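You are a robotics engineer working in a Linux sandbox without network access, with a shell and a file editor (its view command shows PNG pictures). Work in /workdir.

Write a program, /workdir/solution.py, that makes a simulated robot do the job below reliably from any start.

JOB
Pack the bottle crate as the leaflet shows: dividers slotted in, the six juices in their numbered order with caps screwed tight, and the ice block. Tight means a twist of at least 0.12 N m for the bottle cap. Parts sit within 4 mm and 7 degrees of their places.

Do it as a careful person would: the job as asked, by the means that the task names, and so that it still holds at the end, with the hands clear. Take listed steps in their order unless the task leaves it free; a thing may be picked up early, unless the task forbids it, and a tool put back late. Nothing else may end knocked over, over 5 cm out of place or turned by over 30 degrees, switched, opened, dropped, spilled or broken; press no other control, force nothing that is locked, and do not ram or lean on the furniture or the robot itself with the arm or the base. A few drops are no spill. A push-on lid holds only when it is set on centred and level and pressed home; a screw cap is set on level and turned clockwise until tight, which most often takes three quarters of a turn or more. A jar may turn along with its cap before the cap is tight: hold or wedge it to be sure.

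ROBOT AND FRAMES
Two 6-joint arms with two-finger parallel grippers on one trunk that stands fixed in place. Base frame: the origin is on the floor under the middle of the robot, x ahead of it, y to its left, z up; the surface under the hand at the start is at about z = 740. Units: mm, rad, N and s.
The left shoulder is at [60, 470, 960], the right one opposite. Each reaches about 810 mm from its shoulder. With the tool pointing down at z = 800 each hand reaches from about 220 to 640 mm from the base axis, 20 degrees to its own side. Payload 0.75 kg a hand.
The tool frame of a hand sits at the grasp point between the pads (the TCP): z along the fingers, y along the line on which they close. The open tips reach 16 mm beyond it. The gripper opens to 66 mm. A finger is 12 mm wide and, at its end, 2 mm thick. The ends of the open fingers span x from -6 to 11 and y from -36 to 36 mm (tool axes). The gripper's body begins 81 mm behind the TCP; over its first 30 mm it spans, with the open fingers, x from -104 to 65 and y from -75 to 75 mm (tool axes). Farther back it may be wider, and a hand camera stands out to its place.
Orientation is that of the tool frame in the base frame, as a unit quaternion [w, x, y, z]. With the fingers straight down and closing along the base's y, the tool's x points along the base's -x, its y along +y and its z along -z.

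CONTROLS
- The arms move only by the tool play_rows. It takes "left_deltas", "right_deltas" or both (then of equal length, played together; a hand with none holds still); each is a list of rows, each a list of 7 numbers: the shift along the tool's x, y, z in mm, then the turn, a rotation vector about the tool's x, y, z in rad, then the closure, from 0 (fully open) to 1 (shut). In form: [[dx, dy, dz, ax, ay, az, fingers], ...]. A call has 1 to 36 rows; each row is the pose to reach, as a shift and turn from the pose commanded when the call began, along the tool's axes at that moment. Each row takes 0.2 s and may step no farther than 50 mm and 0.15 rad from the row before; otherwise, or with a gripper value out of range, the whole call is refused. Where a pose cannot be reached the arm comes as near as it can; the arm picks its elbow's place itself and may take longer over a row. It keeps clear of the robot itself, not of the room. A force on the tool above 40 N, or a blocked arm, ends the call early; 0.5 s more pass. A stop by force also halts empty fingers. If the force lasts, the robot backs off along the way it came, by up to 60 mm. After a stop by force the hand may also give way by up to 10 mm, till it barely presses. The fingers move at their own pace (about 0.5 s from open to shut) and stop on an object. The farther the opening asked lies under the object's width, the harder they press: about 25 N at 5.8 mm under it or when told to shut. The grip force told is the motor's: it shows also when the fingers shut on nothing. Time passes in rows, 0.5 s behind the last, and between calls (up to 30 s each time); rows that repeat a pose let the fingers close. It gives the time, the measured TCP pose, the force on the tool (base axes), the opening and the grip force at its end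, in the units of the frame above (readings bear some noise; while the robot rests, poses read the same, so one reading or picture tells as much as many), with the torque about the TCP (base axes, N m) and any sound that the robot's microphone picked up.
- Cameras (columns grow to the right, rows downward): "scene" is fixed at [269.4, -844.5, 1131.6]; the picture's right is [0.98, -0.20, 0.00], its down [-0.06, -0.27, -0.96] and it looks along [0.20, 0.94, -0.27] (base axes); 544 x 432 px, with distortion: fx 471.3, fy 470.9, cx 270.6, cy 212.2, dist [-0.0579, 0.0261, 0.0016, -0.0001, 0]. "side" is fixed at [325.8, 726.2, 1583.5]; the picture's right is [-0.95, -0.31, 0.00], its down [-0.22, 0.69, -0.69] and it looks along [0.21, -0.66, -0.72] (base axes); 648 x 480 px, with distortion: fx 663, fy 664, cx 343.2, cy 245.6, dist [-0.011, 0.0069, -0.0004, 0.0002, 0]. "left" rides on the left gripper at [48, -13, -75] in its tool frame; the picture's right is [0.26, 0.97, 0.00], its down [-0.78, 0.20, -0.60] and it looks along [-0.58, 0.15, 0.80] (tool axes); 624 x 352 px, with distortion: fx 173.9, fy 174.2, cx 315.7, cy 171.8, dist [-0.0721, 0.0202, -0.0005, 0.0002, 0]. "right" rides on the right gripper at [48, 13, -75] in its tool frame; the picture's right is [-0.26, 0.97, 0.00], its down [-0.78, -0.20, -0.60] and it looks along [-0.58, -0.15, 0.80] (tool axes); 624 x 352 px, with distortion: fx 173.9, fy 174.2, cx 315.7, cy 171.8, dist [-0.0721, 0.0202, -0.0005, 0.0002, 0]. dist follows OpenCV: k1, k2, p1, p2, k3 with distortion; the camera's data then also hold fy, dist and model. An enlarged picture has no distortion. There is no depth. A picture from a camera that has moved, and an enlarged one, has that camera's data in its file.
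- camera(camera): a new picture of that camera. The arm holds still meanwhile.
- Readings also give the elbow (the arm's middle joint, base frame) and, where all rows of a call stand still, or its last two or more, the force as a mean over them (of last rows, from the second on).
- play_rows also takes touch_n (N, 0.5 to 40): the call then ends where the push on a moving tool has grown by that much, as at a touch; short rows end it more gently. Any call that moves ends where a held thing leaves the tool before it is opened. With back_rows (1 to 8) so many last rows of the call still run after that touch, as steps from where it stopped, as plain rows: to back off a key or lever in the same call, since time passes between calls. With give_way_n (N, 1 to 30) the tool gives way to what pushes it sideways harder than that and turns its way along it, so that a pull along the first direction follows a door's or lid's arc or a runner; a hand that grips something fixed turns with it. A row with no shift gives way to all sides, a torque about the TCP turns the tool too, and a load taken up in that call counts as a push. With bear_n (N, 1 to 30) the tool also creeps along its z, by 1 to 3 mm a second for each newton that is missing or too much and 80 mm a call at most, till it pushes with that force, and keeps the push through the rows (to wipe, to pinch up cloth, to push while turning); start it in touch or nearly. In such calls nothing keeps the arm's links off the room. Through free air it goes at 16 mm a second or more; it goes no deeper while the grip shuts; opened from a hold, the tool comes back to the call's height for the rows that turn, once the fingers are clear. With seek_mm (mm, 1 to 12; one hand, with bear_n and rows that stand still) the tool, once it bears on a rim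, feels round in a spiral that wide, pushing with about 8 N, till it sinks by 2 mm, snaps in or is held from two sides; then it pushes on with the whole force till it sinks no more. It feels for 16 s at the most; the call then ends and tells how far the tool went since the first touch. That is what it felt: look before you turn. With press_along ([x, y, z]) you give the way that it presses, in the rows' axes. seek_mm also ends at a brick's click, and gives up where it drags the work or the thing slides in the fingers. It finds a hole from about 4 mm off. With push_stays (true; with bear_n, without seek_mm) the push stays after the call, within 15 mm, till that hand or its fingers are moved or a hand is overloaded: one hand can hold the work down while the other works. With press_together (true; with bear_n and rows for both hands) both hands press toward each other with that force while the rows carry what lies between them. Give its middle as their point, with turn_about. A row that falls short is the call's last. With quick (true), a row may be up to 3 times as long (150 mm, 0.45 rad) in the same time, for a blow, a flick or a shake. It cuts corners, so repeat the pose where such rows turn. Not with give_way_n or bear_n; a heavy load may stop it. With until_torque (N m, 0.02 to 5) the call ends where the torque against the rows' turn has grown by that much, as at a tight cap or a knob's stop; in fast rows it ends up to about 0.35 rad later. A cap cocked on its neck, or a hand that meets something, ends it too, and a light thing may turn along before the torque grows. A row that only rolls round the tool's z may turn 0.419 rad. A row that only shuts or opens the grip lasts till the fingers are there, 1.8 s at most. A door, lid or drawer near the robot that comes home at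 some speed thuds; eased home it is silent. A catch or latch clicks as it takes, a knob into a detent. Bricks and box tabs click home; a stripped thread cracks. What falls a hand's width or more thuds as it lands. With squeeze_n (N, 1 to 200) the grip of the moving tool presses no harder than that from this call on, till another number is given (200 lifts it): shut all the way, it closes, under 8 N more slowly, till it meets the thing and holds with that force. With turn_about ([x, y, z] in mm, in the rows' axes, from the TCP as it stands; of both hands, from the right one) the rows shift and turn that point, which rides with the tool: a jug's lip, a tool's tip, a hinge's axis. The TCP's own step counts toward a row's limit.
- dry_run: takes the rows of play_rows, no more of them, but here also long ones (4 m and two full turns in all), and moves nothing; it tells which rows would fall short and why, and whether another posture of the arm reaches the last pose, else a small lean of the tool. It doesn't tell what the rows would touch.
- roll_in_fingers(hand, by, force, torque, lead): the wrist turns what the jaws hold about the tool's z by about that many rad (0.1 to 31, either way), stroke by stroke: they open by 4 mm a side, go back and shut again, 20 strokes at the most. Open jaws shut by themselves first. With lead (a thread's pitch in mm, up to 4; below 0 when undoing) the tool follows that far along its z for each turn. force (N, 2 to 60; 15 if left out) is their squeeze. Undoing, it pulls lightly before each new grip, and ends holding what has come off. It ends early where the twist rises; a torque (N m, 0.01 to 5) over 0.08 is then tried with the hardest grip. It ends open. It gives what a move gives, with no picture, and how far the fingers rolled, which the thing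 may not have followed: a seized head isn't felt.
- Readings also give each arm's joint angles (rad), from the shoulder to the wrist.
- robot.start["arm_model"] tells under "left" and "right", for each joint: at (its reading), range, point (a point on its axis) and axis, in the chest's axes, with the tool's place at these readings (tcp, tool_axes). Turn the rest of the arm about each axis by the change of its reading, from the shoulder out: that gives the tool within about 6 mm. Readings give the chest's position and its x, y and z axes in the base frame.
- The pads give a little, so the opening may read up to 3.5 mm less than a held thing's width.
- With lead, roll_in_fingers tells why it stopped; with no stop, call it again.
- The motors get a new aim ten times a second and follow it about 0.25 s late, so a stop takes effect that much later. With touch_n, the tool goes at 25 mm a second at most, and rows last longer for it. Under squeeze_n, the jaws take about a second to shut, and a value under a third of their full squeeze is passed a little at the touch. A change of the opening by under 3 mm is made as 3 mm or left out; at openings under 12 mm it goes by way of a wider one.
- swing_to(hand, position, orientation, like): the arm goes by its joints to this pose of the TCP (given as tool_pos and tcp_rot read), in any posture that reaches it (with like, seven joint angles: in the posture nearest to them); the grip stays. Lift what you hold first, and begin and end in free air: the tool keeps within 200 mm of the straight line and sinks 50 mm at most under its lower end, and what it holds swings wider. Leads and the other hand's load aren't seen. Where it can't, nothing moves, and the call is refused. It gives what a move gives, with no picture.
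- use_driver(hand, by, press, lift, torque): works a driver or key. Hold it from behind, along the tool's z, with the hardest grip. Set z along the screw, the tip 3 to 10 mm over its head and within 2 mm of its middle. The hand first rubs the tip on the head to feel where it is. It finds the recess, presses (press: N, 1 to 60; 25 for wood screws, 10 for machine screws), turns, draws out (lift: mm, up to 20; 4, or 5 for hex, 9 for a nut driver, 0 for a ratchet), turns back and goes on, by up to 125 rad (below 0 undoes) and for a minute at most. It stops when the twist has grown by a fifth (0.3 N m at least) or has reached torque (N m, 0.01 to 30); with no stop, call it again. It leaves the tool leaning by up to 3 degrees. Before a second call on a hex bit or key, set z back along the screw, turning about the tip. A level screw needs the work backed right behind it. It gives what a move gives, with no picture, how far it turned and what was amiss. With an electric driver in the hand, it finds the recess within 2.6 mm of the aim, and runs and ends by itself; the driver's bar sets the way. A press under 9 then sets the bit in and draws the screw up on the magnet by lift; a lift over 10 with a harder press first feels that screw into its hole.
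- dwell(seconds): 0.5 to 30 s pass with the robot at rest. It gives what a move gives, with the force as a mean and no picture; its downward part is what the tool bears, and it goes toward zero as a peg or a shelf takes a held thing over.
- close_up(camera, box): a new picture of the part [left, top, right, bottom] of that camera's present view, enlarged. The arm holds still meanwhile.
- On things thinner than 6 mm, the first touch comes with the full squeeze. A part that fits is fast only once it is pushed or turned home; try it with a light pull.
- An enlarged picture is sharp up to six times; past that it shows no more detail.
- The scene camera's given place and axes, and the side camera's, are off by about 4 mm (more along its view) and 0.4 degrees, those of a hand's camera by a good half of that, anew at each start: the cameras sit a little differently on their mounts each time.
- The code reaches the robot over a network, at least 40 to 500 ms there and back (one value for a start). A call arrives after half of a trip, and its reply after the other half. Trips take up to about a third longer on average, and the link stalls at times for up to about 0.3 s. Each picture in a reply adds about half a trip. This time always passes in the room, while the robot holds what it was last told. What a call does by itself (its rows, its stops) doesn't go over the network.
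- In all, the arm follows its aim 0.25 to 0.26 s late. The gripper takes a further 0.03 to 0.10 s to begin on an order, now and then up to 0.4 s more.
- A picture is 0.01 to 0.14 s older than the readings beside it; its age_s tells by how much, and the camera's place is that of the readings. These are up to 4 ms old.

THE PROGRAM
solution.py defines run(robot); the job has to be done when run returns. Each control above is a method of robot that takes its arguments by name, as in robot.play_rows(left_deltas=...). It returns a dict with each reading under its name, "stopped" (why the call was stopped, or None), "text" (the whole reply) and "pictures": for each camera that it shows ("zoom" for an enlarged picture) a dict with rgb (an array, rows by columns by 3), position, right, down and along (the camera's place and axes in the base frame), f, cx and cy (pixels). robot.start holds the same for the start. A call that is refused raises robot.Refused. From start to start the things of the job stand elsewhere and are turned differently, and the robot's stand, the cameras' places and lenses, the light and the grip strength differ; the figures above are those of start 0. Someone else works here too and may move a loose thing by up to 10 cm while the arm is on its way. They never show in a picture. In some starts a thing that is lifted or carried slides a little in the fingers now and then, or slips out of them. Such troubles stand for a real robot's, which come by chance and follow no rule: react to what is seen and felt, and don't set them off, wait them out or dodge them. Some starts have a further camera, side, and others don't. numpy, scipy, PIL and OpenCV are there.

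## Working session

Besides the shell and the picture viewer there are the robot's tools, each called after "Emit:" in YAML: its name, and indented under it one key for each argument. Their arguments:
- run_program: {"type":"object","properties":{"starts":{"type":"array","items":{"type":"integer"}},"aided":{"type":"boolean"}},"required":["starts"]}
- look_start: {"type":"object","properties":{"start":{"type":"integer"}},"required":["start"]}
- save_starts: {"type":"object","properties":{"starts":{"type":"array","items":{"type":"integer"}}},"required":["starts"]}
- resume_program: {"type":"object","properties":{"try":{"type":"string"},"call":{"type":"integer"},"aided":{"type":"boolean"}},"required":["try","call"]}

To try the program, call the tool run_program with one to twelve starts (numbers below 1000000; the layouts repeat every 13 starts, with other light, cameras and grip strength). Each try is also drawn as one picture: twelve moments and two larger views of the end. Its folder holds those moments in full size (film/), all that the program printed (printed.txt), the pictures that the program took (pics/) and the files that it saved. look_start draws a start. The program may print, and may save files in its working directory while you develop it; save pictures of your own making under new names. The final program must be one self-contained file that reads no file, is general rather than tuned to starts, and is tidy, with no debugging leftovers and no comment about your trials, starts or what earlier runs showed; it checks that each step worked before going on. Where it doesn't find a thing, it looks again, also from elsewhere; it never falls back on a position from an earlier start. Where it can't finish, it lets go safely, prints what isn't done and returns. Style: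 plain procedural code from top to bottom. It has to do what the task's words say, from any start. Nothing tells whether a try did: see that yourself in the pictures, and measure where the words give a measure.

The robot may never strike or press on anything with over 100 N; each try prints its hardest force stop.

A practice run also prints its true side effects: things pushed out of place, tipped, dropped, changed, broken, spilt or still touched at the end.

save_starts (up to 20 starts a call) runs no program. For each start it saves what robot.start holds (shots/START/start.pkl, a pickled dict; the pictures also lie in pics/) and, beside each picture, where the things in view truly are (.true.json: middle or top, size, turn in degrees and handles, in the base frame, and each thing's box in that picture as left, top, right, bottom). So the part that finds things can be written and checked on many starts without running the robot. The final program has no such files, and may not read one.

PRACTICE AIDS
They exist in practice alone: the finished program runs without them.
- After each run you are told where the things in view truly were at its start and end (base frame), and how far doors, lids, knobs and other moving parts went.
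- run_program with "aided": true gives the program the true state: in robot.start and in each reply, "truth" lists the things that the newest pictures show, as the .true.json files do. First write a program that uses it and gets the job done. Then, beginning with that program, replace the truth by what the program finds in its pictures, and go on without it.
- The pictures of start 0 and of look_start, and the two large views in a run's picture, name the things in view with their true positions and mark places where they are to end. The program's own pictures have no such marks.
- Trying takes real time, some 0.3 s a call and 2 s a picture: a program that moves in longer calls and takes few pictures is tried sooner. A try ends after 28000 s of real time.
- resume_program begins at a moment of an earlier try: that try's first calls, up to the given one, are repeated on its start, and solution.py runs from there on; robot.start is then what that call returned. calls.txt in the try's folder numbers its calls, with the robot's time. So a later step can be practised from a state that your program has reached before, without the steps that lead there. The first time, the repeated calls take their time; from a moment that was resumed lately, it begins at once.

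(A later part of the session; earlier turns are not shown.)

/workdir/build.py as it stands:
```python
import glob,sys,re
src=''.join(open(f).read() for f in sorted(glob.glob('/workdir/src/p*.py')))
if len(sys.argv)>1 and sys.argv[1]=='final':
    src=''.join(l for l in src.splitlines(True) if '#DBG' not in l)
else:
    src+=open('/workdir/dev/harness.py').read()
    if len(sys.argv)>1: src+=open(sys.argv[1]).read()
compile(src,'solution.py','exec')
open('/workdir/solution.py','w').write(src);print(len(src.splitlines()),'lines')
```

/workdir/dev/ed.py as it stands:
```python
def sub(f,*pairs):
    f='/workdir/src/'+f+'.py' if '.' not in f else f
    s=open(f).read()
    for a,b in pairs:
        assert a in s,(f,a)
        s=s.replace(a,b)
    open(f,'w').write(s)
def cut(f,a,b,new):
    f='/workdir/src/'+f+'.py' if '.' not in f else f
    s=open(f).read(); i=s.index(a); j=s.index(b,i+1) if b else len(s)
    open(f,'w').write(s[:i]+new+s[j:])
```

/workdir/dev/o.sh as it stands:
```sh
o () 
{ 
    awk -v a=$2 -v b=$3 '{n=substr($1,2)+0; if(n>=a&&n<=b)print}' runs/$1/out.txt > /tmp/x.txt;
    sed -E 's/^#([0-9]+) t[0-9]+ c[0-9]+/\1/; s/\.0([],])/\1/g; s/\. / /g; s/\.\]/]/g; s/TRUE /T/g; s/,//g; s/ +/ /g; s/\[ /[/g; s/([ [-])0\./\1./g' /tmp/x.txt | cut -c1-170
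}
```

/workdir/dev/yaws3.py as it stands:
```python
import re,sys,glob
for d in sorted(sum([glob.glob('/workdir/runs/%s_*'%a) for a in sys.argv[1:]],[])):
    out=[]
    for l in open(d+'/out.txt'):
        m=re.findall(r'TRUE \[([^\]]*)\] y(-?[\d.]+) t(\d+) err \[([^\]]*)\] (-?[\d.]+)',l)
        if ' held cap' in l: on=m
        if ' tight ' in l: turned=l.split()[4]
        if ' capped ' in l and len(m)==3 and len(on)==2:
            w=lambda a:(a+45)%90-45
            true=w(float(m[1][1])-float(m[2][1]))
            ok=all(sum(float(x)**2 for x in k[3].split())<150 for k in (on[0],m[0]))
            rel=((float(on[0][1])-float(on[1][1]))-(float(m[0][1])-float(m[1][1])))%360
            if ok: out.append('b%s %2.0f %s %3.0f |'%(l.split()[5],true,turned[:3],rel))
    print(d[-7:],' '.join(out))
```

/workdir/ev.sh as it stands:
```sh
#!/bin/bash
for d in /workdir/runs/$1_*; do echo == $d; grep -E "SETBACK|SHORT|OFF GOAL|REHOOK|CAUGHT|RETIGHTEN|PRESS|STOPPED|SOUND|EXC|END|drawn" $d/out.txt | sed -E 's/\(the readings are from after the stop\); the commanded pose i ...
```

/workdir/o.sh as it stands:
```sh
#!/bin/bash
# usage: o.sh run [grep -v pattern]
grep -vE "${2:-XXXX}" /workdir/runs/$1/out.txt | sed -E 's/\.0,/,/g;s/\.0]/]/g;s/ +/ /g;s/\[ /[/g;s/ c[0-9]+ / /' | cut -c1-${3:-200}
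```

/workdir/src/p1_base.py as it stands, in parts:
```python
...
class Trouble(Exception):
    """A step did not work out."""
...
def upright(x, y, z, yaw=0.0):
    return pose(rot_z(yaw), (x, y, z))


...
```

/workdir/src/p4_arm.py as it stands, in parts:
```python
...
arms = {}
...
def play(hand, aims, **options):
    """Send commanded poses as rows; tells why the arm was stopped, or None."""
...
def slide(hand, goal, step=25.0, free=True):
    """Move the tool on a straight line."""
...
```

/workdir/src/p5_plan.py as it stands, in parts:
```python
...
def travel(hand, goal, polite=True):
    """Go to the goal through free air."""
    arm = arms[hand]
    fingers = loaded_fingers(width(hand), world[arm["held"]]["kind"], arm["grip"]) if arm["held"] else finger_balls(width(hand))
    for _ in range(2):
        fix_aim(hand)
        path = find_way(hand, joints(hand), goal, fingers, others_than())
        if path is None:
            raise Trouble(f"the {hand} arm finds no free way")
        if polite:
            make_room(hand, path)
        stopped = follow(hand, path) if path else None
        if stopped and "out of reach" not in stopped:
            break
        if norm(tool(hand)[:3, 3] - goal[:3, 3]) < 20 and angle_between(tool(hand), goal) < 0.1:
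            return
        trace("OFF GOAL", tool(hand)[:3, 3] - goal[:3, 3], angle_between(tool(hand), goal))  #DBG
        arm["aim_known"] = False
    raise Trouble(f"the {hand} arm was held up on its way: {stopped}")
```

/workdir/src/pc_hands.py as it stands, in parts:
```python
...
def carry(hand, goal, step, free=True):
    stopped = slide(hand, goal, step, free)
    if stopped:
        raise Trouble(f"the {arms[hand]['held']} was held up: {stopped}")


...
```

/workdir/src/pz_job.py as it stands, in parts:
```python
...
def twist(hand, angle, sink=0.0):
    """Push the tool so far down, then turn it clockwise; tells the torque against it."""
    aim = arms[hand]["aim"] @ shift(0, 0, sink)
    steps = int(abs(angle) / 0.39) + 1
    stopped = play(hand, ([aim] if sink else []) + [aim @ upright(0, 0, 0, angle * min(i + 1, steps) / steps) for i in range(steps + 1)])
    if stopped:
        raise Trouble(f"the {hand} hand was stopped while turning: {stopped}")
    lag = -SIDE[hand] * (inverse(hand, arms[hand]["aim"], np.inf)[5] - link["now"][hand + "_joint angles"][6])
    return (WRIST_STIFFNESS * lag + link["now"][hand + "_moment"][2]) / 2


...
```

```bash
cd /workdir; cat src/pa_look.py; grep -c REHOOK runs/04[5-9]*/out.txt runs/05*/out.txt
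```

```text
# ---------------------------------------------------------------- looking closely
# A close look places things as the looking hand sees them, so that hand's own errors drop out.

NEARLY_STANDING = (6, 6, 3, 0.01, 0.01, 0.1)
GOOD = {"crate": 0.6, "rack": 0.45, "long": 0.5, "short": 0.5, "bottle": 0.5, "cap": 0.6, "ice": 0.6}


def gone(name):
    return Trouble(f"the {name} is not where it was last seen")


def put_down(name, T, sighted=True):
    """Note a thing's pose, as seen by the hand at work or only inferred; what sits in it or on it goes along."""
    world[name].update(T=T, sighted=T if sighted else world[name].get("sighted", T))
    for other in world.values():
        if other.get("base") == name:
            put_down(other["name"], T @ other["seat"])


def best_fit(views, thing, guesses, others, schedules=((12, 9, 6, 4, 3, 2.5), (5, 4, 3, 2.5)), doubt=lambda T: 0.0):
    """The best of the fits from several guesses; the views stay as they are."""
    best = None
    for T in guesses:
        for reaches in schedules:
            trial = dict(thing, T=T)
            fit([dict(view) for view in views], [trial], others, reaches)
            if best is None or trial["score"] - doubt(trial["T"]) > best["score"] - doubt(best["T"]):
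                best = trial
            if best["score"] - doubt(best["T"]) > 0.92:
                return best
    return best


def fixed_view(hand, points, margin):
    view = dict(zoom_on(hand, points, margin), slack=FIXED)
    gradients(view)
    return view


def held_things():
    for hand, arm in arms.items():
        if arm["held"]:
            world[arm["held"]]["T"] = tool(hand) @ inv(arm["grip"])
    return [world[arm["held"]] for arm in arms.values() if arm["held"]]


def in_the_way(name):
    return others_than(name) + held_things()


def refind(view, name, radius=10.0):
    """A standing thing near its last place, as this view shows it; None if it is not there."""
    start, others = level(world[name]["T"], TABLE + FLOOR * ("base" in world[name])), in_the_way(name)
    thing = dict(world[name], T=start, slack=NEARLY_STANDING)
    turns = [0] if thing["kind"] == "cap" else [-6, 0, 6] if thing["kind"] == "bottle" else [-3, 0, 3]
    guesses = [start] + sweep([view], thing, radius, np.radians(turns), others, 1.0, 3, 2)
    if name in DIVIDERS:
        guesses += [sweep([view], dict(thing, T=start @ pose(rot((lean, 0, 0)))), radius, [0], others, 1.0, 3, 1)[0] for lean in (-0.09, 0.09)]
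    fits = [best_fit([view], thing, [T], others) for T in guesses]
    found = max(fits, key=lambda f: f["score"] - 2 * norm(f["T"][:3, 3] - start[:3, 3]) / max(f["count"], 30) * (name == "crate"))
    if name != "crate" or found["score"] < 0.7 or found["count"] < 60:  #DBG
        trace("refind", name, view["hand"], found["T"], found["score"], found["count"], "moved", found["T"][:3, 3] - thing["T"][:3, 3], truth_error(found))  #DBG
        show("refind " + name, [view], [found], others)  #DBG
    if found["score"] < GOOD[thing["kind"]]:
        return None
    return found if name == "crate" else dict(found, T=upright(*apply(found["T"], (0, 0, 20))[:2], found["T"][2, 3], yaw_of(found["T"])))


def look_at(hand, name):
    """Check from where the hand is that the thing still stands in its place."""
    view = fixed_view(hand, corners(world[name]), 22)
    found = refind(view, name) or refind(view, name, 20.0)
    if found:
        put_down(name, found["T"])
    return found is not None


def view_poses(hand, point, distances, leans):
    """Free poses from which the hand's camera sees the point."""
    outward = math.atan2(*(point - SHOULDER[hand])[1::-1])
    things, fingers = in_the_way(None), finger_balls(OPENING)
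    for distance in distances:
        for lean in leans:
            for turn in (0, -0.4, 0.4, -0.8, 0.8, -1.2, 1.2):
                T = looking_at(hand, point, outward + turn, lean, distance)
                q = inverse(hand, T, REACH - 5)
                if q is not None and q[4] > 0.35 and clearance(hand, q, fingers, things) > 25 and arm_balls(hand, q, fingers)[:, 2].min() > TABLE + 110:
                    yield T, q


def sight_of(hand, q, points):
    """The share of the points that the hand's camera would see at these joint angles."""
    T = camera_pose(hand, q)
    view = dict(rgb=np.empty((216, 384, 0)), f=174.0, c=np.array([192.0, 172.0]), T=T,
                hands=[(inv(arms[hand]["mount"]), finger_blocks(OPENING)), hand_blocks(OTHER[hand], T)])
    return unhidden(view, points, in_the_way(None)).mean()


def best_sight(hand, thing):
    """The level direction along which a second camera adds most to what this hand's camera shows of the thing."""
    if thing["kind"] in HALF_LENGTH:
        return thing["T"][:3, 0 if thing["kind"] == "ice" else 1]
    across = cross(thing["T"][:3, 3] - camera_pose(hand, joints(hand))[:3, 3], np.array([0, 0, 1.0]))
    return across / norm(across)


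def watch(hand, points, direction):
    """Bring this hand to where it sees the points and the crate from the side while the other hand works there."""
    busy = coarse_arm(OTHER[hand], joints(OTHER[hand]))
    busy = np.vstack([busy, busy - (0, 0, 70, 0), np.append(apply(tool(OTHER[hand]), (0, 0, -115)), 125)])
    outline_of_crate = apply(world["crate"]["T"], SHARP_EDGES["crate"][::6, :3])
    middle = (2 * points.mean(0) + world["crate"]["T"][:3, 3]) / 3

    def room(q):
        return gap_between_arms(coarse_arm(hand, q), busy)

    def worth(q):
        sight = points.mean(0) - camera_pose(hand, q)[:3, 3]
        return (sight_of(hand, q, points) * min(1.0, 5 * sight_of(hand, q, outline_of_crate)) ** 2
                * min(1.0, lean_of(forward(hand, q)) / 0.8) * min(1.0, 0.2 + 1.3 * abs(sight @ direction) / norm(sight)))

    if width(hand) < OPENING - 3:
        set_fingers(hand, OPENING)
    now = joints(hand)
    ranked = sorted(((worth(q), T) for T, q in view_poses(hand, middle, (290, 350, 410), (1.05, 0.85, 0.6)) if room(q) > 25), key=lambda item: -item[0])
    present = worth(now) if norm(camera_pose(hand, now)[:3, 3] - middle) < 450 and tilt_of(tool(hand)) < PI - 0.5 else 0.0
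    trace("watch", present, room(now), ranked[0][0] if ranked else None)  #DBG
    for share, T in ranked[:30]:
        path = share > max(present * (1.33 if room(now) > 12 else 0.5), 0.05) and find_way(hand, now, T, finger_balls(OPENING), in_the_way(None))
        if path and min(map(room, path)) > min(10, room(now) - 3):
            trace("watch from", share, camera_pose(hand, path[-1])[:3, 3])  #DBG
            travel(hand, T, polite=False)
            return True
    return present > 0.05


def look_into_crate(hand, thing, points):
    """This hand's view of these points at a thing and of the crate and, where it can be had, the other hand's."""
    watched = watch(OTHER[hand], points, best_sight(hand, thing))
    views = [fixed_view(hand, np.vstack([points, corners(world["crate"])[1::2]]), 10)]
    own = refind(views[0], "crate")
    trace("own", own and (round(own["score"], 2), own["count"], (inv(world["crate"]["T"]) @ own["T"])[:3, 3]))  #DBG
    put_down("crate", own["T"] if own and own["count"] > 30 else world["crate"].get("sighted", world["crate"]["T"]))
    if watched:
        side = fixed_view(OTHER[hand], np.vstack([points, corners(world["crate"])]), 10)
        seen = refind(side, "crate")
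        if seen and seen["count"] * seen["score"] > 65:
            views.append(dict(side, T=world["crate"]["T"] @ inv(seen["T"]) @ side["T"], slack=(2, 2, 2, 0.005, 0.005, 0.005)))
    if not own and len(views) < 2:
        raise gone("crate")
    return views


def squared(grip):
    """A grip on a flat thing, as the shut pads force it to be."""
    across = grip[:3, 1] * np.sign(grip[1, 1])
    T = nudge(grip, np.r_[0, 0, 0, cross(across, np.array([0, 1.0, 0]))], grip[:3, 3])
    return shift(0, -T[1, 3], 0) @ T


def fit_held(hand, views):
    """The held thing as the views show it, allowing for some sliding in the fingers."""
    held, hold, grip = dict(world[arms[hand]["held"]], slack=LOOSE), views[0]["T"] @ inv(arms[hand]["mount"]), arms[hand]["grip"]
    slips = [(0, 0, 0), (0, 5, 0), (0, -5, 0), (4, 0, 0), (-4, 0, 0), (0, 0, 0.09), (0, 0, -0.09)]
    if held["kind"] in HALF_LENGTH:
        held["slack"], grip, slips = BETWEEN_PADS, squared(grip), slips + [(0, 0, 0.22), (0, 0, -0.22)]
    if held["name"] in DIVIDERS and len(views) < 2:
        held["slack"], slips = EDGE_ON, slips[:1]
    guesses = [hold @ nudge(inv(grip), np.array([x, 0, z, 0, pivot, 0]), np.array([FINGER_X, 0, PAD])) for x, z, pivot in slips]
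    pad = apply(grip, (FINGER_X, 0, PAD))
    free = best_fit(views, held, guesses, others_than(), doubt=lambda T: 0.01 * max(norm(apply(T, pad) - apply(guesses[0], pad)) - 5, 0))
    if held["kind"] != "cap":
        return free
    untilted = best_fit(views, dict(held, slack=(2, 2, 2, 0.001, 0.001, 0.01)), guesses[:5], others_than())
    return free if free["score"] > untilted["score"] + 0.15 else untilted


def fit_standing(views, name, turns=(0.0,)):
    """A bottle that stands on the crate's floor, as the views show it."""
    seat = upright(*CELLS[BOTTLES.index(name) + 1], FLOOR)
    guesses = [world["crate"]["T"] @ seat @ upright(0, 0, 0, turn) for turn in turns]
    return best_fit(views, dict(world[name], slack=(2, 2, 0.5, 0.01, 0.01, 0.1)), guesses, in_the_way(name), ((6, 5, 4, 3, 2.5),))


def refine_together(views, things):
    """Fit the things and the crate to all views at once; notes where the crate is."""
    crate = dict(world["crate"], slack=(2, 2, 1, 0.005, 0.005, 0.02))
    fit(views, [crate] + things, in_the_way(None), (4, 3, 2.5, 2.5))
    put_down("crate", crate["T"], False)
    show("fit " + things[0]["name"], views, [crate] + things, in_the_way(None))  #DBG


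def still_holds(hand):
    return width(hand) > 0.5 * THICKNESS[world[arms[hand]["held"]]["kind"]] - 1


def measure_held(hand, over_crate=False, bottle=None):
    """See how the thing sits in the fingers and where the crate, and a bottle in it, lie under it."""
    arm = arms[hand]
    if not still_holds(hand):
        raise Trouble(f"the {arm['held']} slipped out of the fingers")
    points = apply(held_things()[0]["T"], THING_BALLS[held_things()[0]["kind"]][::3, :3])
    if bottle:
        points = np.vstack([points, apply(world[bottle]["T"], NECK_TOP[::2, :3])])
    views = look_into_crate(hand, held_things()[0], points) if over_crate else [fixed_view(hand, points, 10)]
    things = [fit_held(hand, views)] + ([fit_standing(views, bottle)] if bottle else [])
    if over_crate:
        refine_together(views, things)
    held, hold = things[0], views[0]["T"] @ inv(arm["mount"])
    trace("held", held["name"], [round(t["score"], 2) for t in things], len(views), "in hand", (inv(hold) @ held["T"] @ arm["grip"])[:3, 3],  #DBG
          rotvec(inv(hold) @ held["T"] @ arm["grip"]) / DEG, *[truth_error(t) for t in things])  #DBG
    if held["score"] < 0.8 * GOOD[held["kind"]]:
        keep("held", (views, things, in_the_way(None), hold))  #DBG
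        return False
    arm["grip"] = inv(held["T"]) @ hold
    if bottle and things[1]["score"] > 0.8 * GOOD["bottle"]:
        world[bottle].update(T=things[1]["T"], seat=inv(world["crate"]["T"]) @ things[1]["T"])
    return True


def find_near(views, name):
    """The crate or the rack with all that it holds, at or round its last place."""
    start, near = level(world[name]["T"]), views_of(views, world[name]["T"])
    parts = [(thing["kind"], inv(start) @ thing["T"]) for thing in world.values() if name in (thing["name"], thing.get("base"))]
    fits = []
    for T in [start] + sweep(near, dict(world[name], T=start), 120, np.radians(np.arange(-45, 46, 5)), step=4.0, parts=parts):
        put_down(name, T)
        fits.append(dict(world[name], slack=STANDING))
        fit([dict(view) for view in near], fits[-1:], in_the_way(name), (8, 6, 5, 4, 3, 2.5, 2.5))
    best = max(fits, key=lambda found: found["score"] * min(found["count"], 200) ** 0.2 * (1.1 if found is fits[0] else 1))
    trace("find near", name, best["T"], [(round(f["score"], 2), f["count"]) for f in fits], truth_error(best))  #DBG
    put_down(name, level(best["T"]) if best["score"] > GOOD[name] else start)
    return best["score"] > GOOD[name]


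def look_again():
    """Forget where the loose things stood, and find them and their holders anew."""
    views = survey_views()
    for name in [thing["name"] for thing in others_than() if is_loose(thing)]:
        del world[name]
    if not find_near(views, "crate"):
        raise gone("crate")
    if "rack" in world:
        find_near(views, "rack")
    find_rest(views)


runs/045_start47/out.txt:6
runs/045_start48/out.txt:2
runs/045_start49/out.txt:0
runs/045_start50/out.txt:0
runs/046_start51/out.txt:0
runs/046_start55/out.txt:0
runs/046_start56/out.txt:2
runs/046_start59/out.txt:2
runs/047_start52/out.txt:0
runs/047_start53/out.txt:0
runs/047_start54/out.txt:0
runs/047_start57/out.txt:0
runs/048_start54/out.txt:0
runs/049_start58/out.txt:0
runs/049_start60/out.txt:0
runs/049_start61/out.txt:0
runs/049_start72/out.txt:0
runs/050_start63/out.txt:0
runs/050_start71/out.txt:0
runs/050_start72/out.txt:14
runs/050_start85/out.txt:0
```

```bash
cd /workdir; grep -h " sits " runs/04[5-9]*/out.txt runs/050_start{63,71,85}/out.txt | sed 's/.*sits//; s/[][]/ /g' | awk '{print $3, $4}' | sort -n | awk '{printf "%s/%s ", $1, $2}'; echo; grep -B1 -A4 REHOOK runs/04[56]*/out.txt | grep -E "sits|REHOOK|SETBACK|line up" | cut -c1-150
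```

```text
-2.3/0.23 -2./0.77 -1.7/1.21 -1.6/0.20 -1.6/0.83 -1.5/0.78 -1.4/0.63 -1.4/0.95 -1.4/1.44 -1.4/1.87 -1.3/0.29 -1.3/0.32 -1.3/0.43 -1.3/0.79 -1.2/0.33 -1.2/0.70 -1.2/0.89 -1.2/1.27 -1.1/0.81 -1.1/0.98 -1.1/1.12 -1.1/1.26 -1.1/2.38 -1./0.99 -1./1.14 -1./1.29 -1./1.88 -0.9/0.20 -0.9/0.64 -0.9/1.18 -0.9/1.55 -0.8/0.57 -0.8/0.75 -0.8/0.84 -0.8/0.94 -0.8/1.00 -0.8/1.54 -0.7/0.23 -0.7/0.29 -0.7/0.41 -0.7/1.11 -0.7/1.20 -0.7/1.43 -0.6/0.39 -0.6/0.53 -0.6/0.95 -0.6/1.28 -0.5/0.34 -0.5/0.56 -0.5/0.75 -0.5/0.77 -0.5/0.82 -0.5/0.92 -0.5/1.35 -0.5/2.08 -0.5/2.13 -0.4/0.61 -0.4/0.73 -0.4/0.92 -0.4/1.03 -0.4/1.03 -0.3/0.57 -0.3/1.42 -0.3/1.89 -0.3/1.93 -0.2/0.38 -0.2/0.66 -0.2/0.84 -0.2/0.92 -0.2/1.11 -0.2/1.31 -0.2/2.00 -0.1/0.26 -0.1/0.63 -0.1/0.63 -0.1/0.84 -0.1/1.21 -0.1/1.23 -0.1/1.24 -0./2.98 0./2.26 0.1/0.47 0.1/1.19 0.2/0.32 0.2/0.58 0.2/0.83 0.2/1.41 0.2/1.46 0.2/1.71 0.2/2.35 0.3/0.98 0.4/0.51 0.4/1.05 0.4/1.13 0.4/2.04 0.5/1.00 0.5/1.02 0.5/1.39 0.5/1.44 0.6/1.58 0.7/1.67 0.8/10.96 1./0.55 1./1.75 1.1/1.05 1.1/2.50 1.2/1.15 1.7/1.69 2.1/0.34 3.4/1.69 6.5/2.72 6.7/2.15 7.2/5.38 7.5/1.38 7.7/1.44 7.8/3.37 8.4/1.85 8.7/1.36 9./1.40 9.1/1.47 
runs/045_start47/out.txt-#531 t917 c242 sits [-3.8  2.3  7.8] 3.37
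runs/045_start47/out.txt:#531 t917 c242 REHOOK
runs/045_start47/out.txt-#534 t924 c245 line up [-0.9  2.9  5.8] [-1.5  0.3 -0. ]
runs/045_start47/out.txt-#539 t930 c248 line up [-0.  -1.9 -0.4] [ 0.3 -0.2 -0. ]
runs/045_start47/out.txt-#559 t956 c258 sits [-3.2  1.   9. ] 1.40
runs/045_start47/out.txt:#559 t956 c258 REHOOK
runs/045_start47/out.txt-#562 t963 c260 line up [-1.6  1.8  4.6] [-1.   1.2  0. ]
runs/045_start47/out.txt-#567 t969 c263 line up [-1.2 -1.3  0.3] [ 0.7 -1.5 -0. ]
runs/045_start47/out.txt-#577 t982 c267 sits [-3.5  0.6  8.4] 1.85
runs/045_start47/out.txt:#577 t982 c267 REHOOK
runs/045_start47/out.txt-#578 t988 c267 SETBACK Trouble('the cap did not go on the bottle 3') ['cap_next_bottle2404', 'set_cap_on2298']
runs/045_start47/out.txt-#700 t1209 c308 sits [-0.5 -2.2  7.7] 1.44
runs/045_start47/out.txt:#700 t1209 c308 REHOOK
runs/045_start47/out.txt-#703 t1217 c310 line up [ 0.  -1.3  3.4] [-0.1  0.5  0. ]
runs/045_start47/out.txt-#708 t1223 c314 line up [ 1.4 -2.4  2.8] [-0.2  0.2 -0. ]
runs/045_start47/out.txt-#731 t1253 c326 sits [ 0.8 -3.6  7.5] 1.38
runs/045_start47/out.txt:#731 t1253 c326 REHOOK
runs/045_start47/out.txt-#734 t1261 c328 line up [ 1.9 -3.4  4.8] [0.1 0.2 0. ]
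runs/045_start47/out.txt-#739 t1267 c331 line up [ 0.7 -1.4  1.6] [-0.2  0.2 -0. ]
runs/045_start47/out.txt-#749 t1281 c336 sits [-2.7 -5.8  9.1] 1.47
runs/045_start47/out.txt:#749 t1281 c336 REHOOK
runs/045_start47/out.txt-#750 t1288 c336 SETBACK Trouble('the cap did not go on the bottle 6') ['cap_next_bottle2404', 'set_cap_on2298']
runs/045_start48/out.txt-#580 t957 c229 sits [2.3 0.1 6.7] 2.15
runs/045_start48/out.txt:#580 t957 c229 REHOOK
runs/045_start48/out.txt-#583 t962 c231 line up [ 0.5 -1.2 -1.1] [-5.7 12.6 -0. ]
runs/045_start48/out.txt-#587 t967 c234 line up [ 0.5 -0.8  1.1] [0.5 0.7 0. ]
runs/045_start48/out.txt-#676 t1088 c249 sits [-2.5 -0.7  7.2] 5.38
runs/045_start48/out.txt:#676 t1088 c249 REHOOK
runs/045_start48/out.txt-#679 t1092 c252 line up [-0.4 -0.6  2.1] [ 0.3 -0.1  0. ]
runs/046_start56/out.txt-#728 t1163 c244 sits [ 6.  3. -0.] 2.98
runs/046_start56/out.txt:#728 t1163 c244 REHOOK
runs/046_start56/out.txt-#732 t1169 c246 line up [ 1.1 -0.9 -0.2] [ 0.9  0.2 -0. ]
runs/046_start56/out.txt-#743 t1189 c251 sits [-1.9 -3.8  8.7] 1.36
runs/046_start56/out.txt:#743 t1189 c251 REHOOK
runs/046_start56/out.txt-#746 t1192 c252 line up [-1.4 -0.8  4.1] [-0.4 -0.4 -0. ]
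runs/046_start59/out.txt-#533 t858 c218 sits [ 1.  -0.9  0.8] 10.96
runs/046_start59/out.txt:#533 t858 c218 REHOOK
runs/046_start59/out.txt-#536 t862 c220 line up [ 0.9 -2.6  1.6] [ 0.6  0.9 -0. ]
runs/046_start59/out.txt-#563 t898 c227 sits [-7.5  1.5  6.5] 2.72
runs/046_start59/out.txt:#563 t898 c227 REHOOK
runs/046_start59/out.txt-#566 t900 c229 line up [-1.2  2.1  0.8] [-0.9 -0.8  0. ]
```

```bash
cd /workdir; cat > /tmp/e.py <<'EOF'
exec(open('dev/ed.py').read())
sub('p5_plan',('''raise Trouble(f"the {hand} arm was held up on its way: {stopped}")''','''raise Trouble(f"the {hand} arm was held up on its way")'''))
sub('pc_hands',('''    stopped = slide(hand, goal, step, free)
    if stopped:
        raise Trouble(f"the {arms[hand]['held']} was held up: {stopped}")''','''    if slide(hand, goal, step, free):
        raise Trouble(f"the {arms[hand]['held']} was held up")'''))
sub('pz_job',('''    stopped = play(hand, ([aim] if sink else []) + [aim @ upright(0, 0, 0, angle * min(i + 1, steps) / steps) for i in range(steps + 1)])
    if stopped:
        raise Trouble(f"the {hand} hand was stopped while turning: {stopped}")''','''    if play(hand, ([aim] if sink else []) + [aim @ upright(0, 0, 0, angle * min(i + 1, steps) / steps) for i in range(steps + 1)]):
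        raise Trouble(f"the {hand} hand was stopped while turning")'''))
EOF
python3 /tmp/e.py; python3 build.py; timeout 200 python3 dev/mock.py 0-0 2>&1 | tail -5
```

```text
2634 lines
                       weights=wgt)
    slices_having_nans = np.isnan(arr[-1, ...])
                                  ~~~^^^^^^^^^
IndexError: index -1 is out of bounds for axis 0 with size 0
```

```bash
cd /workdir; timeout 200 python3 dev/mock.py 0-0 2>&1 | head -30 | cut -c1-200; sed -n 1,200p dev/mock.py | tail -30
```

```text
Traceback (most recent call last):
  File "/workdir/dev/mock.py", line 86, in <module>
    a=np.array([x[1:] for x in ANG if x[0]==k]); print(k,len(a),np.percentile(a,[3,15,50],axis=0).T.round(2).tolist())
                                                                ~~~~~~~~~~~~~^^^^^^^^^^^^^^^^^^^^
IndexError: index -1 is out of bounds for axis 0 with size 0
    for name,y in RACK_SLOTS.items(): world[name]=dict(new_thing(name,name.split()[0],world['rack']['T']@shift(0,y,6)),base='rack',seat=shift(0,y,6))
    def free(name,T):
        b=moved_balls(T,THING_BALLS[name.split()[0]]); return gap_to_things(b,[t for t in others_than(name) if t.get('base')!=name])>12 and b[:,0].min()>215 and b[:,0].max()<760
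    while 'cap 6' not in world:
        T=upright(rng.uniform(260,660),rng.uniform(-300,100),740)
        if free('cap 6',T): world['cap 6']=new_thing('cap 6','cap',T)
    if n>=13:
        for name in rng.permutation(BOTTLES+CAPS+['ice','crate','rack']):
            for _ in range(20):
                T=upright(*rng.uniform(-50,50,2),0)@world[name]['T']@upright(0,0,0,rng.uniform(-1,1)*(0.2 if name in('crate','rack') else 3))
                if free(name,T) and (name!='rack' or T[0,3]<670): put_down(str(name),T); break
    link.update(clutter=None,now={h+'_contact_force':0 for h in SIDE}|{h+'_grip_force':0 for h in SIDE})
    M.update(q={},w={},log=[],rows=0,picks=[],watch=[])
    for h in SIDE:
        arms[h]=dict(offset=np.zeros(6),mount=MOUNT[h],closure=0,held=None,grip=None,aim_known=True); M['q'][h]=inverse(h,resting_pose(h)); M['w'][h]=66
if __name__=='__main__':
  args=sys.argv[1:]
  if 'v' in args: VERB=True; args.remove('v')
  for n in ([int(a) for a in args] if len(args)!=1 or '-' not in args[0] else range(*map(int,args[0].split('-')))):
    layout(n); t=time.process_time(); res='ok'; c0=world['crate']['T']
    try:
        pack_crate()
        for hand in SIDE: travel(hand, resting_pose(hand))
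    except Trouble as e: res='FAIL '+str(e); VERB and traceback.print_exc()
    c=world['crate']['T'];r=inv(M['home'])@world['rack']['T']
    from collections import Counter
    print(n,res,'cpu %.0f sim %.0f'%(time.process_time()-t,M['rows']*.2),'crate (%.0f,%.0f,%.0f)'%(*c[:2,3],yaw_of(c)/DEG),'rack %.0f/%.0f'%(norm(r[:3,3]),yaw_of(r)/DEG),len(M['picks']),' '.join(M['picks']),dict(Counter(M['log'])),flush=True)

for k in ('long','short','bottle','cap','ice'):
    a=np.array([x[1:] for x in ANG if x[0]==k]); print(k,len(a),np.percentile(a,[3,15,50],axis=0).T.round(2).tolist())
```

Emit:
run_program:
  starts: [72,64,68,69]
  aided: true

```text
start 72: the program ran to its end; ended at 1658 s after 1061 calls; force stops 0; side effects: none; picture: runs/051_start72/film.png
truly, at the start (base frame, mm): bottle crate middle [530.0, 160.0, 773.0], turned -90.0 degrees; long divider middle [649.0, -65.0, 775.0], turned -64.0 degrees; short divider middle [584.0, -97.0, 775.0], turned -64.0 degrees; short divider middle [617.0, -81.0, 775.0], turned -64.0 degrees; ice block middle [675.0, 262.0, 784.0], turned 79.0 degrees; juice bottle middle [536.0, 340.0, 804.0], turned -28.0 degrees; juice bottle middle [532.0, 437.0, 804.0], turned 145.0 degrees; juice bottle middle [349.0, 129.0, 804.0], turned 120.0 degrees; juice bottle middle [330.0, 439.0, 804.0], turned 62.0 degrees; juice bottle middle [639.0, 106.0, 804.0], turned -67.0 degrees; juice bottle middle [353.0, 261.0, 804.0], turned 22.0 degrees; bottle cap middle [466.0, 14.0, 748.0], turned 22.0 degrees; bottle cap middle [370.0, -206.0, 748.0], turned -102.0 degrees; bottle cap middle [655.0, -231.0, 748.0], turned 61.0 degrees; bottle cap middle [421.0, 171.0, 748.0], turned -168.0 degrees; bottle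 cap middle [372.0, 62.0, 748.0], turned 84.0 degrees
truly, at the end (base frame, mm): bottle crate middle [311.0, 1.0, 773.0], turned -91.0 degrees; long divider middle [311.0, 17.0, 775.0], turned -91.0 degrees; short divider middle [311.0, -12.0, 775.0], turned 179.0 degrees; short divider middle [311.0, 45.0, 775.0], turned 179.0 degrees; ice block middle [311.0, -83.0, 790.0], turned 180.0 degrees; juice bottle middle [282.0, 72.0, 810.0], turned -90.0 degrees; juice bottle middle [283.0, 18.0, 810.0], turned 88.0 degrees; juice bottle middle [283.0, -38.0, 810.0], turned 92.0 degrees; juice bottle middle [340.0, 71.0, 810.0], turned 1.0 degrees; juice bottle middle [339.0, 17.0, 810.0], turned -2.0 degrees; juice bottle middle [340.0, -39.0, 810.0], turned -1.0 degrees; bottle cap middle [339.0, 17.0, 869.0], turned 96.0 degrees; bottle cap middle [283.0, 18.0, 869.0], turned -36.0 degrees; bottle cap middle [340.0, 71.0, 869.0], turned 147.0 degrees; bottle cap middle [282.0, 72.0, 869.0], turned -131.0 degrees; bottle cap middle [340.0, -39.0, 869.0], turned -133.0 degrees
Setback: the cap did not go on the bottle 1.
The crate is packed.

start 64: the program ran to its end; ended at 1508 s after 952 calls; force stops 0; side effects: none; picture: runs/051_start64/film.png
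truly, at the start (base frame, mm): bottle crate middle [447.0, 55.0, 773.0], turned 17.0 degrees; long divider middle [612.0, -298.0, 775.0], turned -77.0 degrees; short divider middle [542.0, -315.0, 775.0], turned -77.0 degrees; short divider middle [577.0, -307.0, 775.0], turned -77.0 degrees; ice block middle [663.0, -64.0, 784.0], turned 8.0 degrees; juice bottle middle [532.0, 300.0, 804.0], turned -59.0 degrees; juice bottle middle [622.0, 112.0, 804.0], turned 95.0 degrees; juice bottle middle [328.0, 243.0, 804.0], turned 35.0 degrees; juice bottle middle [672.0, 204.0, 804.0], turned -15.0 degrees; juice bottle middle [588.0, 215.0, 804.0], turned -167.0 degrees; juice bottle middle [462.0, 205.0, 804.0], turned 135.0 degrees; bottle cap middle [599.0, -152.0, 748.0], turned 112.0 degrees; bottle cap middle [659.0, -133.0, 748.0], turned -46.0 degrees; bottle cap middle [473.0, -72.0, 748.0], turned -100.0 degrees; bottle cap middle [487.0, -184.0, 748.0], turned 123.0 degrees; bottle cap middle [364.0, -304.0, 748.0], turned -128.0 degrees
truly, at the end (base frame, mm): bottle crate middle [344.0, -30.0, 773.0], turned 62.0 degrees; long divider middle [337.0, -45.0, 775.0], turned -118.0 degrees; short divider middle [349.0, -20.0, 775.0], turned -28.0 degrees; short divider middle [323.0, -69.0, 775.0], turned -28.0 degrees; ice block middle [382.0, 44.0, 790.0], turned 152.0 degrees; juice bottle middle [336.0, -105.0, 810.0], turned -27.0 degrees; juice bottle middle [360.0, -57.0, 810.0], turned 60.0 degrees; juice bottle middle [388.0, -7.0, 810.0], turned 64.0 degrees; juice bottle middle [286.0, -80.0, 810.0], turned -27.0 degrees; juice bottle middle [311.0, -33.0, 810.0], turned 153.0 degrees; juice bottle middle [339.0, 20.0, 810.0], turned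 153.0 degrees; bottle cap middle [311.0, -33.0, 869.0], turned -155.0 degrees; bottle cap middle [339.0, 20.0, 869.0], turned 82.0 degrees; bottle cap middle [286.0, -80.0, 869.0], turned -24.0 degrees; bottle cap middle [388.0, -7.0, 869.0], turned -168.0 degrees; bottle cap middle [360.0, -57.0, 869.0], turned -45.0 degrees
The crate is packed.

start 68: the program ran to its end; ended at 1439 s after 1025 calls; force stops 0; side effects: none; picture: runs/051_start68/film.png
truly, at the start (base frame, mm): bottle crate middle [539.0, -22.0, 773.0], turned -89.0 degrees; long divider middle [663.0, -258.0, 775.0], turned -99.0 degrees; short divider middle [592.0, -246.0, 775.0], turned -99.0 degrees; short divider middle [628.0, -252.0, 775.0], turned -99.0 degrees; ice block middle [644.0, -52.0, 784.0], turned -93.0 degrees; juice bottle middle [680.0, 185.0, 804.0], turned -82.0 degrees; juice bottle middle [376.0, 174.0, 804.0], turned 26.0 degrees; juice bottle middle [583.0, 214.0, 804.0], turned 118.0 degrees; juice bottle middle [472.0, 156.0, 804.0], turned -16.0 degrees; juice bottle middle [400.0, 64.0, 804.0], turned 75.0 degrees; juice bottle middle [385.0, 281.0, 804.0], turned 16.0 degrees; bottle cap middle [273.0, -57.0, 748.0], turned -177.0 degrees; bottle cap middle [410.0, -286.0, 748.0], turned -170.0 degrees; bottle cap middle [370.0, -225.0, 748.0], turned -93.0 degrees; bottle cap middle [320.0, 21.0, 748.0], turned 106.0 degrees; bottle cap middle [431.0, -54.0, 748.0], turned -41.0 degrees
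truly, at the end (base frame, mm): bottle crate middle [330.0, -60.0, 773.0], turned -73.0 degrees; long divider middle [325.0, -45.0, 775.0], turned -73.0 degrees; short divider middle [334.0, -71.0, 775.0], turned -163.0 degrees; short divider middle [318.0, -18.0, 775.0], turned -163.0 degrees; ice block middle [354.0, -142.0, 790.0], turned -163.0 degrees; juice bottle middle [284.0, 1.0, 810.0], turned -73.0 degrees; juice bottle middle [300.0, -53.0, 810.0], turned 17.0 degrees; juice bottle middle [316.0, -107.0, 810.0], turned 106.0 degrees; juice bottle middle [337.0, 19.0, 810.0], turned -74.0 degrees; juice bottle middle [353.0, -36.0, 810.0], turned 107.0 degrees; juice bottle middle [369.0, -90.0, 810.0], turned 17.0 degrees; bottle cap middle [316.0, -107.0, 869.0], turned -117.0 degrees; bottle cap middle [353.0, -36.0, 869.0], turned -85.0 degrees; bottle cap middle [369.0, -90.0, 869.0], turned -11.0 degrees; bottle cap middle [300.0, -53.0, 869.0], turned 144.0 degrees; bottle cap middle [284.0, 1.0, 869.0], turned 41.0 degrees
Setback: the crate is not where it was last seen.
Setback: the ice was held up.
The crate is packed.

start 69: the program ran to its end; ended at 1235 s after 832 calls; force stops 0; side effects: none; picture: runs/051_start69/film.png
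truly, at the start (base frame, mm): bottle crate middle [571.0, 6.0, 773.0], turned -173.0 degrees; long divider middle [679.0, -211.0, 775.0], turned -78.0 degrees; short divider middle [609.0, -227.0, 775.0], turned -78.0 degrees; short divider middle [644.0, -219.0, 775.0], turned -78.0 degrees; ice block middle [506.0, -176.0, 784.0], turned 104.0 degrees; juice bottle middle [588.0, 250.0, 804.0], turned -10.0 degrees; juice bottle middle [319.0, 339.0, 804.0], turned 64.0 degrees; juice bottle middle [314.0, 214.0, 804.0], turned -43.0 degrees; juice bottle middle [608.0, 326.0, 804.0], turned 64.0 degrees; juice bottle middle [689.0, 284.0, 804.0], turned -158.0 degrees; juice bottle middle [466.0, 273.0, 804.0], turned 71.0 degrees; bottle cap middle [678.0, 142.0, 748.0], turned 128.0 degrees; bottle cap middle [341.0, -198.0, 748.0], turned 162.0 degrees; bottle cap middle [387.0, -73.0, 748.0], turned 13.0 degrees; bottle cap middle [410.0, 169.0, 748.0], turned -71.0 degrees; bottle cap middle [499.0, 157.0, 748.0], turned 91.0 degrees
truly, at the end (base frame, mm): bottle crate middle [328.0, -19.0, 773.0], turned -114.0 degrees; long divider middle [335.0, -4.0, 775.0], turned -114.0 degrees; short divider middle [324.0, -29.0, 775.0], turned 156.0 degrees; short divider middle [346.0, 22.0, 775.0], turned 156.0 degrees; ice block middle [294.0, -97.0, 790.0], turned 156.0 degrees; juice bottle middle [329.0, 58.0, 810.0], turned -24.0 degrees; juice bottle middle [308.0, 7.0, 810.0], turned 66.0 degrees; juice bottle middle [286.0, -43.0, 810.0], turned -23.0 degrees; juice bottle middle [381.0, 35.0, 810.0], turned 66.0 degrees; juice bottle middle [360.0, -15.0, 810.0], turned 156.0 degrees; juice bottle middle [339.0, -66.0, 810.0], turned 67.0 degrees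; bottle cap middle [286.0, -43.0, 869.0], turned 111.0 degrees; bottle cap middle [308.0, 7.0, 869.0], turned -134.0 degrees; bottle cap middle [339.0, -66.0, 869.0], turned 65.0 degrees; bottle cap middle [329.0, 58.0, 869.0], turned -23.0 degrees; bottle cap middle [381.0, 35.0, 869.0], turned 127.0 degrees
The crate is packed.
```

```bash
cd /workdir; ./ev.sh 051 | cut -c1-260; grep -h " mount " runs/051*/out.txt; python3 dev/yaws3.py 051
```

```text
== /workdir/runs/051_start64
#164 t307 c51 CAUGHT 0.00
#252 t432 c73 drawn [-0.5  2.  13.2] [10.4, -5.6, -3.2]
#361 t579 c105 drawn [-2.5  0.2 15.8] [10.3, -3.6, -3.9]
#883 t1387 c224 drawn [ 0.  -2.  12.3] [8.3, 7.5, -4.7]
#928 t1470 c240 CAUGHT 0.00
#952 t1508 c248 END
== /workdir/runs/051_start68
#94 t181 c41 SETBACK Trouble('the crate is not where it was last seen') ['bring_crate_near2005', 'clear_and_slide1990', 'slide_thing1941', 'approach1707']
#276 t456 c86 drawn [-2.5  1.3 10.1] [8.9, -3.2, -3.8]
#936 t1313 c257 drawn [-0.9 -2.  12.9] [10.9, 4.9, -4.7]
#953 t1334 c260 STOPPED play_rows stopped in row 4 (right hand): the held thing left the tool; the commanded pose is now the measured one
#954 t1336 c260 SETBACK Trouble('the ice was held up') ['pack2405', 'take_for_crate2399', 'pick1745', 'carry1750']
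#1025 t1439 c285 END
== /workdir/runs/051_start69
#356 t547 c116 drawn [-0.2  0.7 18.3] [11.9, -4.2, -2.7]
#832 t1235 c226 END
== /workdir/runs/051_start72
#477 t727 c163 drawn [-1.5  0.8 13.2] [10.2, -5.9, -3.2]
#642 t993 c215 REHOOK
#655 t1008 c219 REHOOK
#668 t1023 c223 REHOOK
#669 t1026 c223 SETBACK Trouble('the cap did not go on the bottle 1') ['cap_next_bottle2435', 'set_cap_on2329']
#997 t1538 c297 drawn [-0.5  1.3 14. ] [12.9, -1.2, -4.4]
#1061 t1658 c318 END
#3 t2 c1 mount left 0.97 [-2.4 -0.2 -0.9]
#13 t14 c2 mount right 0.99 [ 4.2  0.4 -3.5]
#3 t2 c1 mount left 0.95 [ 0.7 -0.7 -0.9]
#13 t11 c1 mount right 0.98 [1.6 1.  0.4]
#3 t7 c1 mount left 0.99 [ 0.9 -0.2 -4.2]
#13 t15 c2 mount right 0.98 [0.4 2.2 0. ]
#3 t3 c1 mount left 0.99 [-1.4  1.5  0.3]
#13 t12 c2 mount right 0.97 [ 0.5  4.2 -3.4]
start64 b2 -1 8.2  90 | b3  2 8.3  91 | b4  1 8.4  90 | b5  1 8.4  91 | b6  1 8.3  90 |
start68 b2  0 8.4  90 | b3  0 8.3  91 | b5  0 8.3  90 | b6  1 8.4  90 | b1  0 8.3  90 |
start69 b6  0 8.3  90 | b1  0 8.3  90 | b4  0 8.3  90 | b2 -1 8.3  90 | b3  1 8.3  90 |
start72 b6  0 8.4  90 | b1  1 8.2  89 | b2 -1 8.3  90 | b5 -1 8.3  90 | b4  2 8.3  90 |
```

```bash
cd /workdir; . dev/o.sh; o 051_start72 620 670 | cut -c1-200; echo; o 051_start72 700 760 | grep -E "stage|sits|hooked|line up" | cut -c1-200; echo; o 051_start68 85 96 | cut -c1-220; ls runs/051_start68 | grep -E "_9[0-9]_"
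```

```text
621 at grip cap 5 [.7 -.2 .2] [-.1 .2 .1]
622 shut cap 5 31.90 33.30
625 watch .00 282.27 .88
625 watch from .88 [82.4 -128.2 933.9]
627 own (0.83 60 array([1. 1. 1]))
628 held cap 5 [.85 .68] 2 in hand [-.3 .2 .1] [0 0 0] T[281 70 901] y-48.0 t1 err [-3.1 1.2 1.3] -9.6 T[282 76 810] y-94.0 t0 err [-2.6 -0 1.5] -1.6
628 line up [-1.2 3.8 5.7] [-.4 .3 0 ]
629 watch .88 67.54 .88
630 own (0.87 61 array([1 -.2 .5]))
631 held cap 5 [.88 .57] 2 in hand [-.2 0 .2] [0 0 0] T[283 73 895] y-48.0 t1 err [-3.2 1.4 .3] -9.7 T[282 76 810] y-94.0 t0 err [-4.4 -4 1.7] 1.1
631 line up [2.1 -2.1 -.8] [-1 -.4 0 ]
635 stage [-.8 0 -.5] low [-1 -0 0]
636 stage [-2.3 -.7 .5] low [-1 -0 0]
637 stage [-3 -2.1 2.9] low [-1 -0 0]
638 stage [-2.9 -3.8 5.2] low [-1 -0 0]
639 stage [-.1 -4.1 10.4] low [-1 -0 0]
639 hooked [-.1 -4.1 10.4] [-3.8 5.2 12.8]
639 watch .12 58.73 .26
639 watch from .26 [-37.9 76.5 952.3]
641 refind crate left <307.3 -1.0 741.0 y-89.2 t0.0> .87 56 moved [-.1 -1 1 ] T[310 3 773] y-90.0 t0 err [-2.7 -4 1 ] .8
641 own (0.87 56 array([1 -.1 .3]))
642 held cap 5 [.74 .43] 2 in hand [.6 -.1 -1 ] [-0 -0 -0] T[282 66 881] y-47.0 t4 err [-3 .5 1.5] -10.8 T[284 75 810] y-94.0 t1 err [-5.8 -4.5 1.1] .7
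642 sits [-3.3 1.8 8.5] 1.40
642 REHOOK
643 watch .82 96.36 .88
644 own (0.87 61 array([-0 .2 .4]))
645 held cap 5 [.61 .57] 2 in hand [-.1 .1 -0 ] [-0 -0 0] T[283 68 896] y-47.0 t5 err [-3.2 1.5 1.2] -10.9 T[283 75 810] y-94.0 t0 err [-4.9 -3.5 1.6] 3.7
645 line up [.1 -.3 .1] [.4 1.4 0 ]
649 stage [-.1 -.9 -.6] low [-1 -0 0]
650 stage [-1.3 -2.4 .8] low [-1 -0 0]
651 stage [-3.2 -1.8 2.7] low [-1 -0 0]
652 stage [-3.4 -2.7 4.7] low [-1 -0 0]
653 stage [.3 -3.8 10.9] low [-1 -0 0]
653 hooked [.3 -3.8 10.9] [-2.5 5 13.7]
653 watch .26 92.55 .26
654 refind crate left <306.8 -.8 741.4 y-90.0 t0.0> .86 56 moved [-.7 0 1.4] T[310 3 773] y-90.0 t0 err [-3.2 -3.9 1.4] -.0
654 own (0.86 56 array([-0 -.7 .8]))
655 held cap 5 [.86 .56] 2 in hand [.2 0 .7] [-0 -2.6 -.2] T[283 64 881] y-47.0 t5 err [-3.2 1.3 .8] -10.8 T[285 74 810] y-92.0 t1 err [-4.1 -.6 2 ] 2.4
655 sits [-3 5 6.8] 1.45
655 REHOOK
656 watch .82 99.26 .88
657 own (0.8 66 array([-0 .9 .6]))
658 held cap 5 [.71 .63] 2 in hand [-.1 0 .1] [-0 -0 -0] T[284 70 896] y-48.0 t4 err [-3 1 0] -10.2 T[283 74 810] y-92.0 t0 err [-4 -2.3 1.9] 1.1
658 line up [.6 -1.4 -1.5] [-.2 -.8 -0 ]
662 stage [-.3 -.3 -.3] low [-1 0 0]
663 stage [-.6 -2.2 1.2] low [-1 0 0]
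664 stage [-2.7 -1.1 2.4] low [-1 0 0]
665 stage [-2.9 -1.8 4.6] low [-1 0 0]
666 stage [.3 -3.1 9.5] low [-1 0 0]
666 hooked [.3 -3.1 9.5] [-3.5 5 11.9]
666 watch .21 93.57 .24
667 refind crate left <307.1 1.0 741.4 y-90.0 t0.0> .88 57 moved [-.6 1 1.4] T[311 2 773] y-90.0 t0 err [-3.9 -1 1.4] -.0
667 own (0.88 57 array([-1 -.6 .4]))
668 held cap 5 [.82 .68] 2 in hand [.6 -.2 -.9] [-0 -0 0] T[284 65 881] y-48.0 t4 err [-3.3 1.2 1.5] -10.3 T[284 73 810] y-92.0 t1 err [-2.8 .3 1.8] -.3
668 sits [-3.6 4.6 7.6] 1.36
668 REHOOK
669 SETBACK Trouble('the cap did not go on the bottle 1') ['cap_next_bottle2435' 'set_cap_on2329']
669 CHECKPOINT setback

703 line up [-3.2 .2 6.9] [-.6 .1 0 ]
707 line up [.5 .3 -.8] [.3 -.2 -0 ]
711 stage [-0 -.7 -.7] low [-1 -0 0]
712 stage [-.1 -1.5 -.4] low [-1 -0 0]
713 stage [-1.5 .5 -.4] low [-1 -0 0]
714 stage [-1.4 .9 .5] low [-1 -0 0]
715 stage [.8 1.2 2.4] low [-1 -0 0]
715 hooked [.8 1.2 2.4] [-3.1 6.9 2.7]
717 sits [1.1 -.7 -1.3] .60
760 line up [.7 -.7 7.1] [.7 -1.9 -0 ]

88 set down cap 6 <249.4 -138.5 739.2 y89.2 t0.2> [-3.2 -.8 10.6]
91 slide crate crate right <360.0 -40.0 740.0 y-73.8 t0.0> lean .00 .00
94 refind crate right <527.1 -12.0 743.3 y-92.5 t0.3> .30 416 moved [-5.2 8.3 3.3] T[485 2 773] y-89.0 t0 err [41.9 -14 3.3] -3.5
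94 refind crate right <520.7 -3.6 743.3 y-94.2 t0.6> .34 481 moved [-11.6 16.6 3.3] T[485 2 773] y-89.0 t0 err [35.5 -5.3 3.3] -5.2
94 SETBACK Trouble('the crate is not where it was last seen') ['bring_crate_near2005' 'clear_and_slide1990' 'slide_thing1941' 'approach1707']
94 CHECKPOINT setback
o004_94_refindcrate.jpg
o005_94_refindcrate.jpg
```

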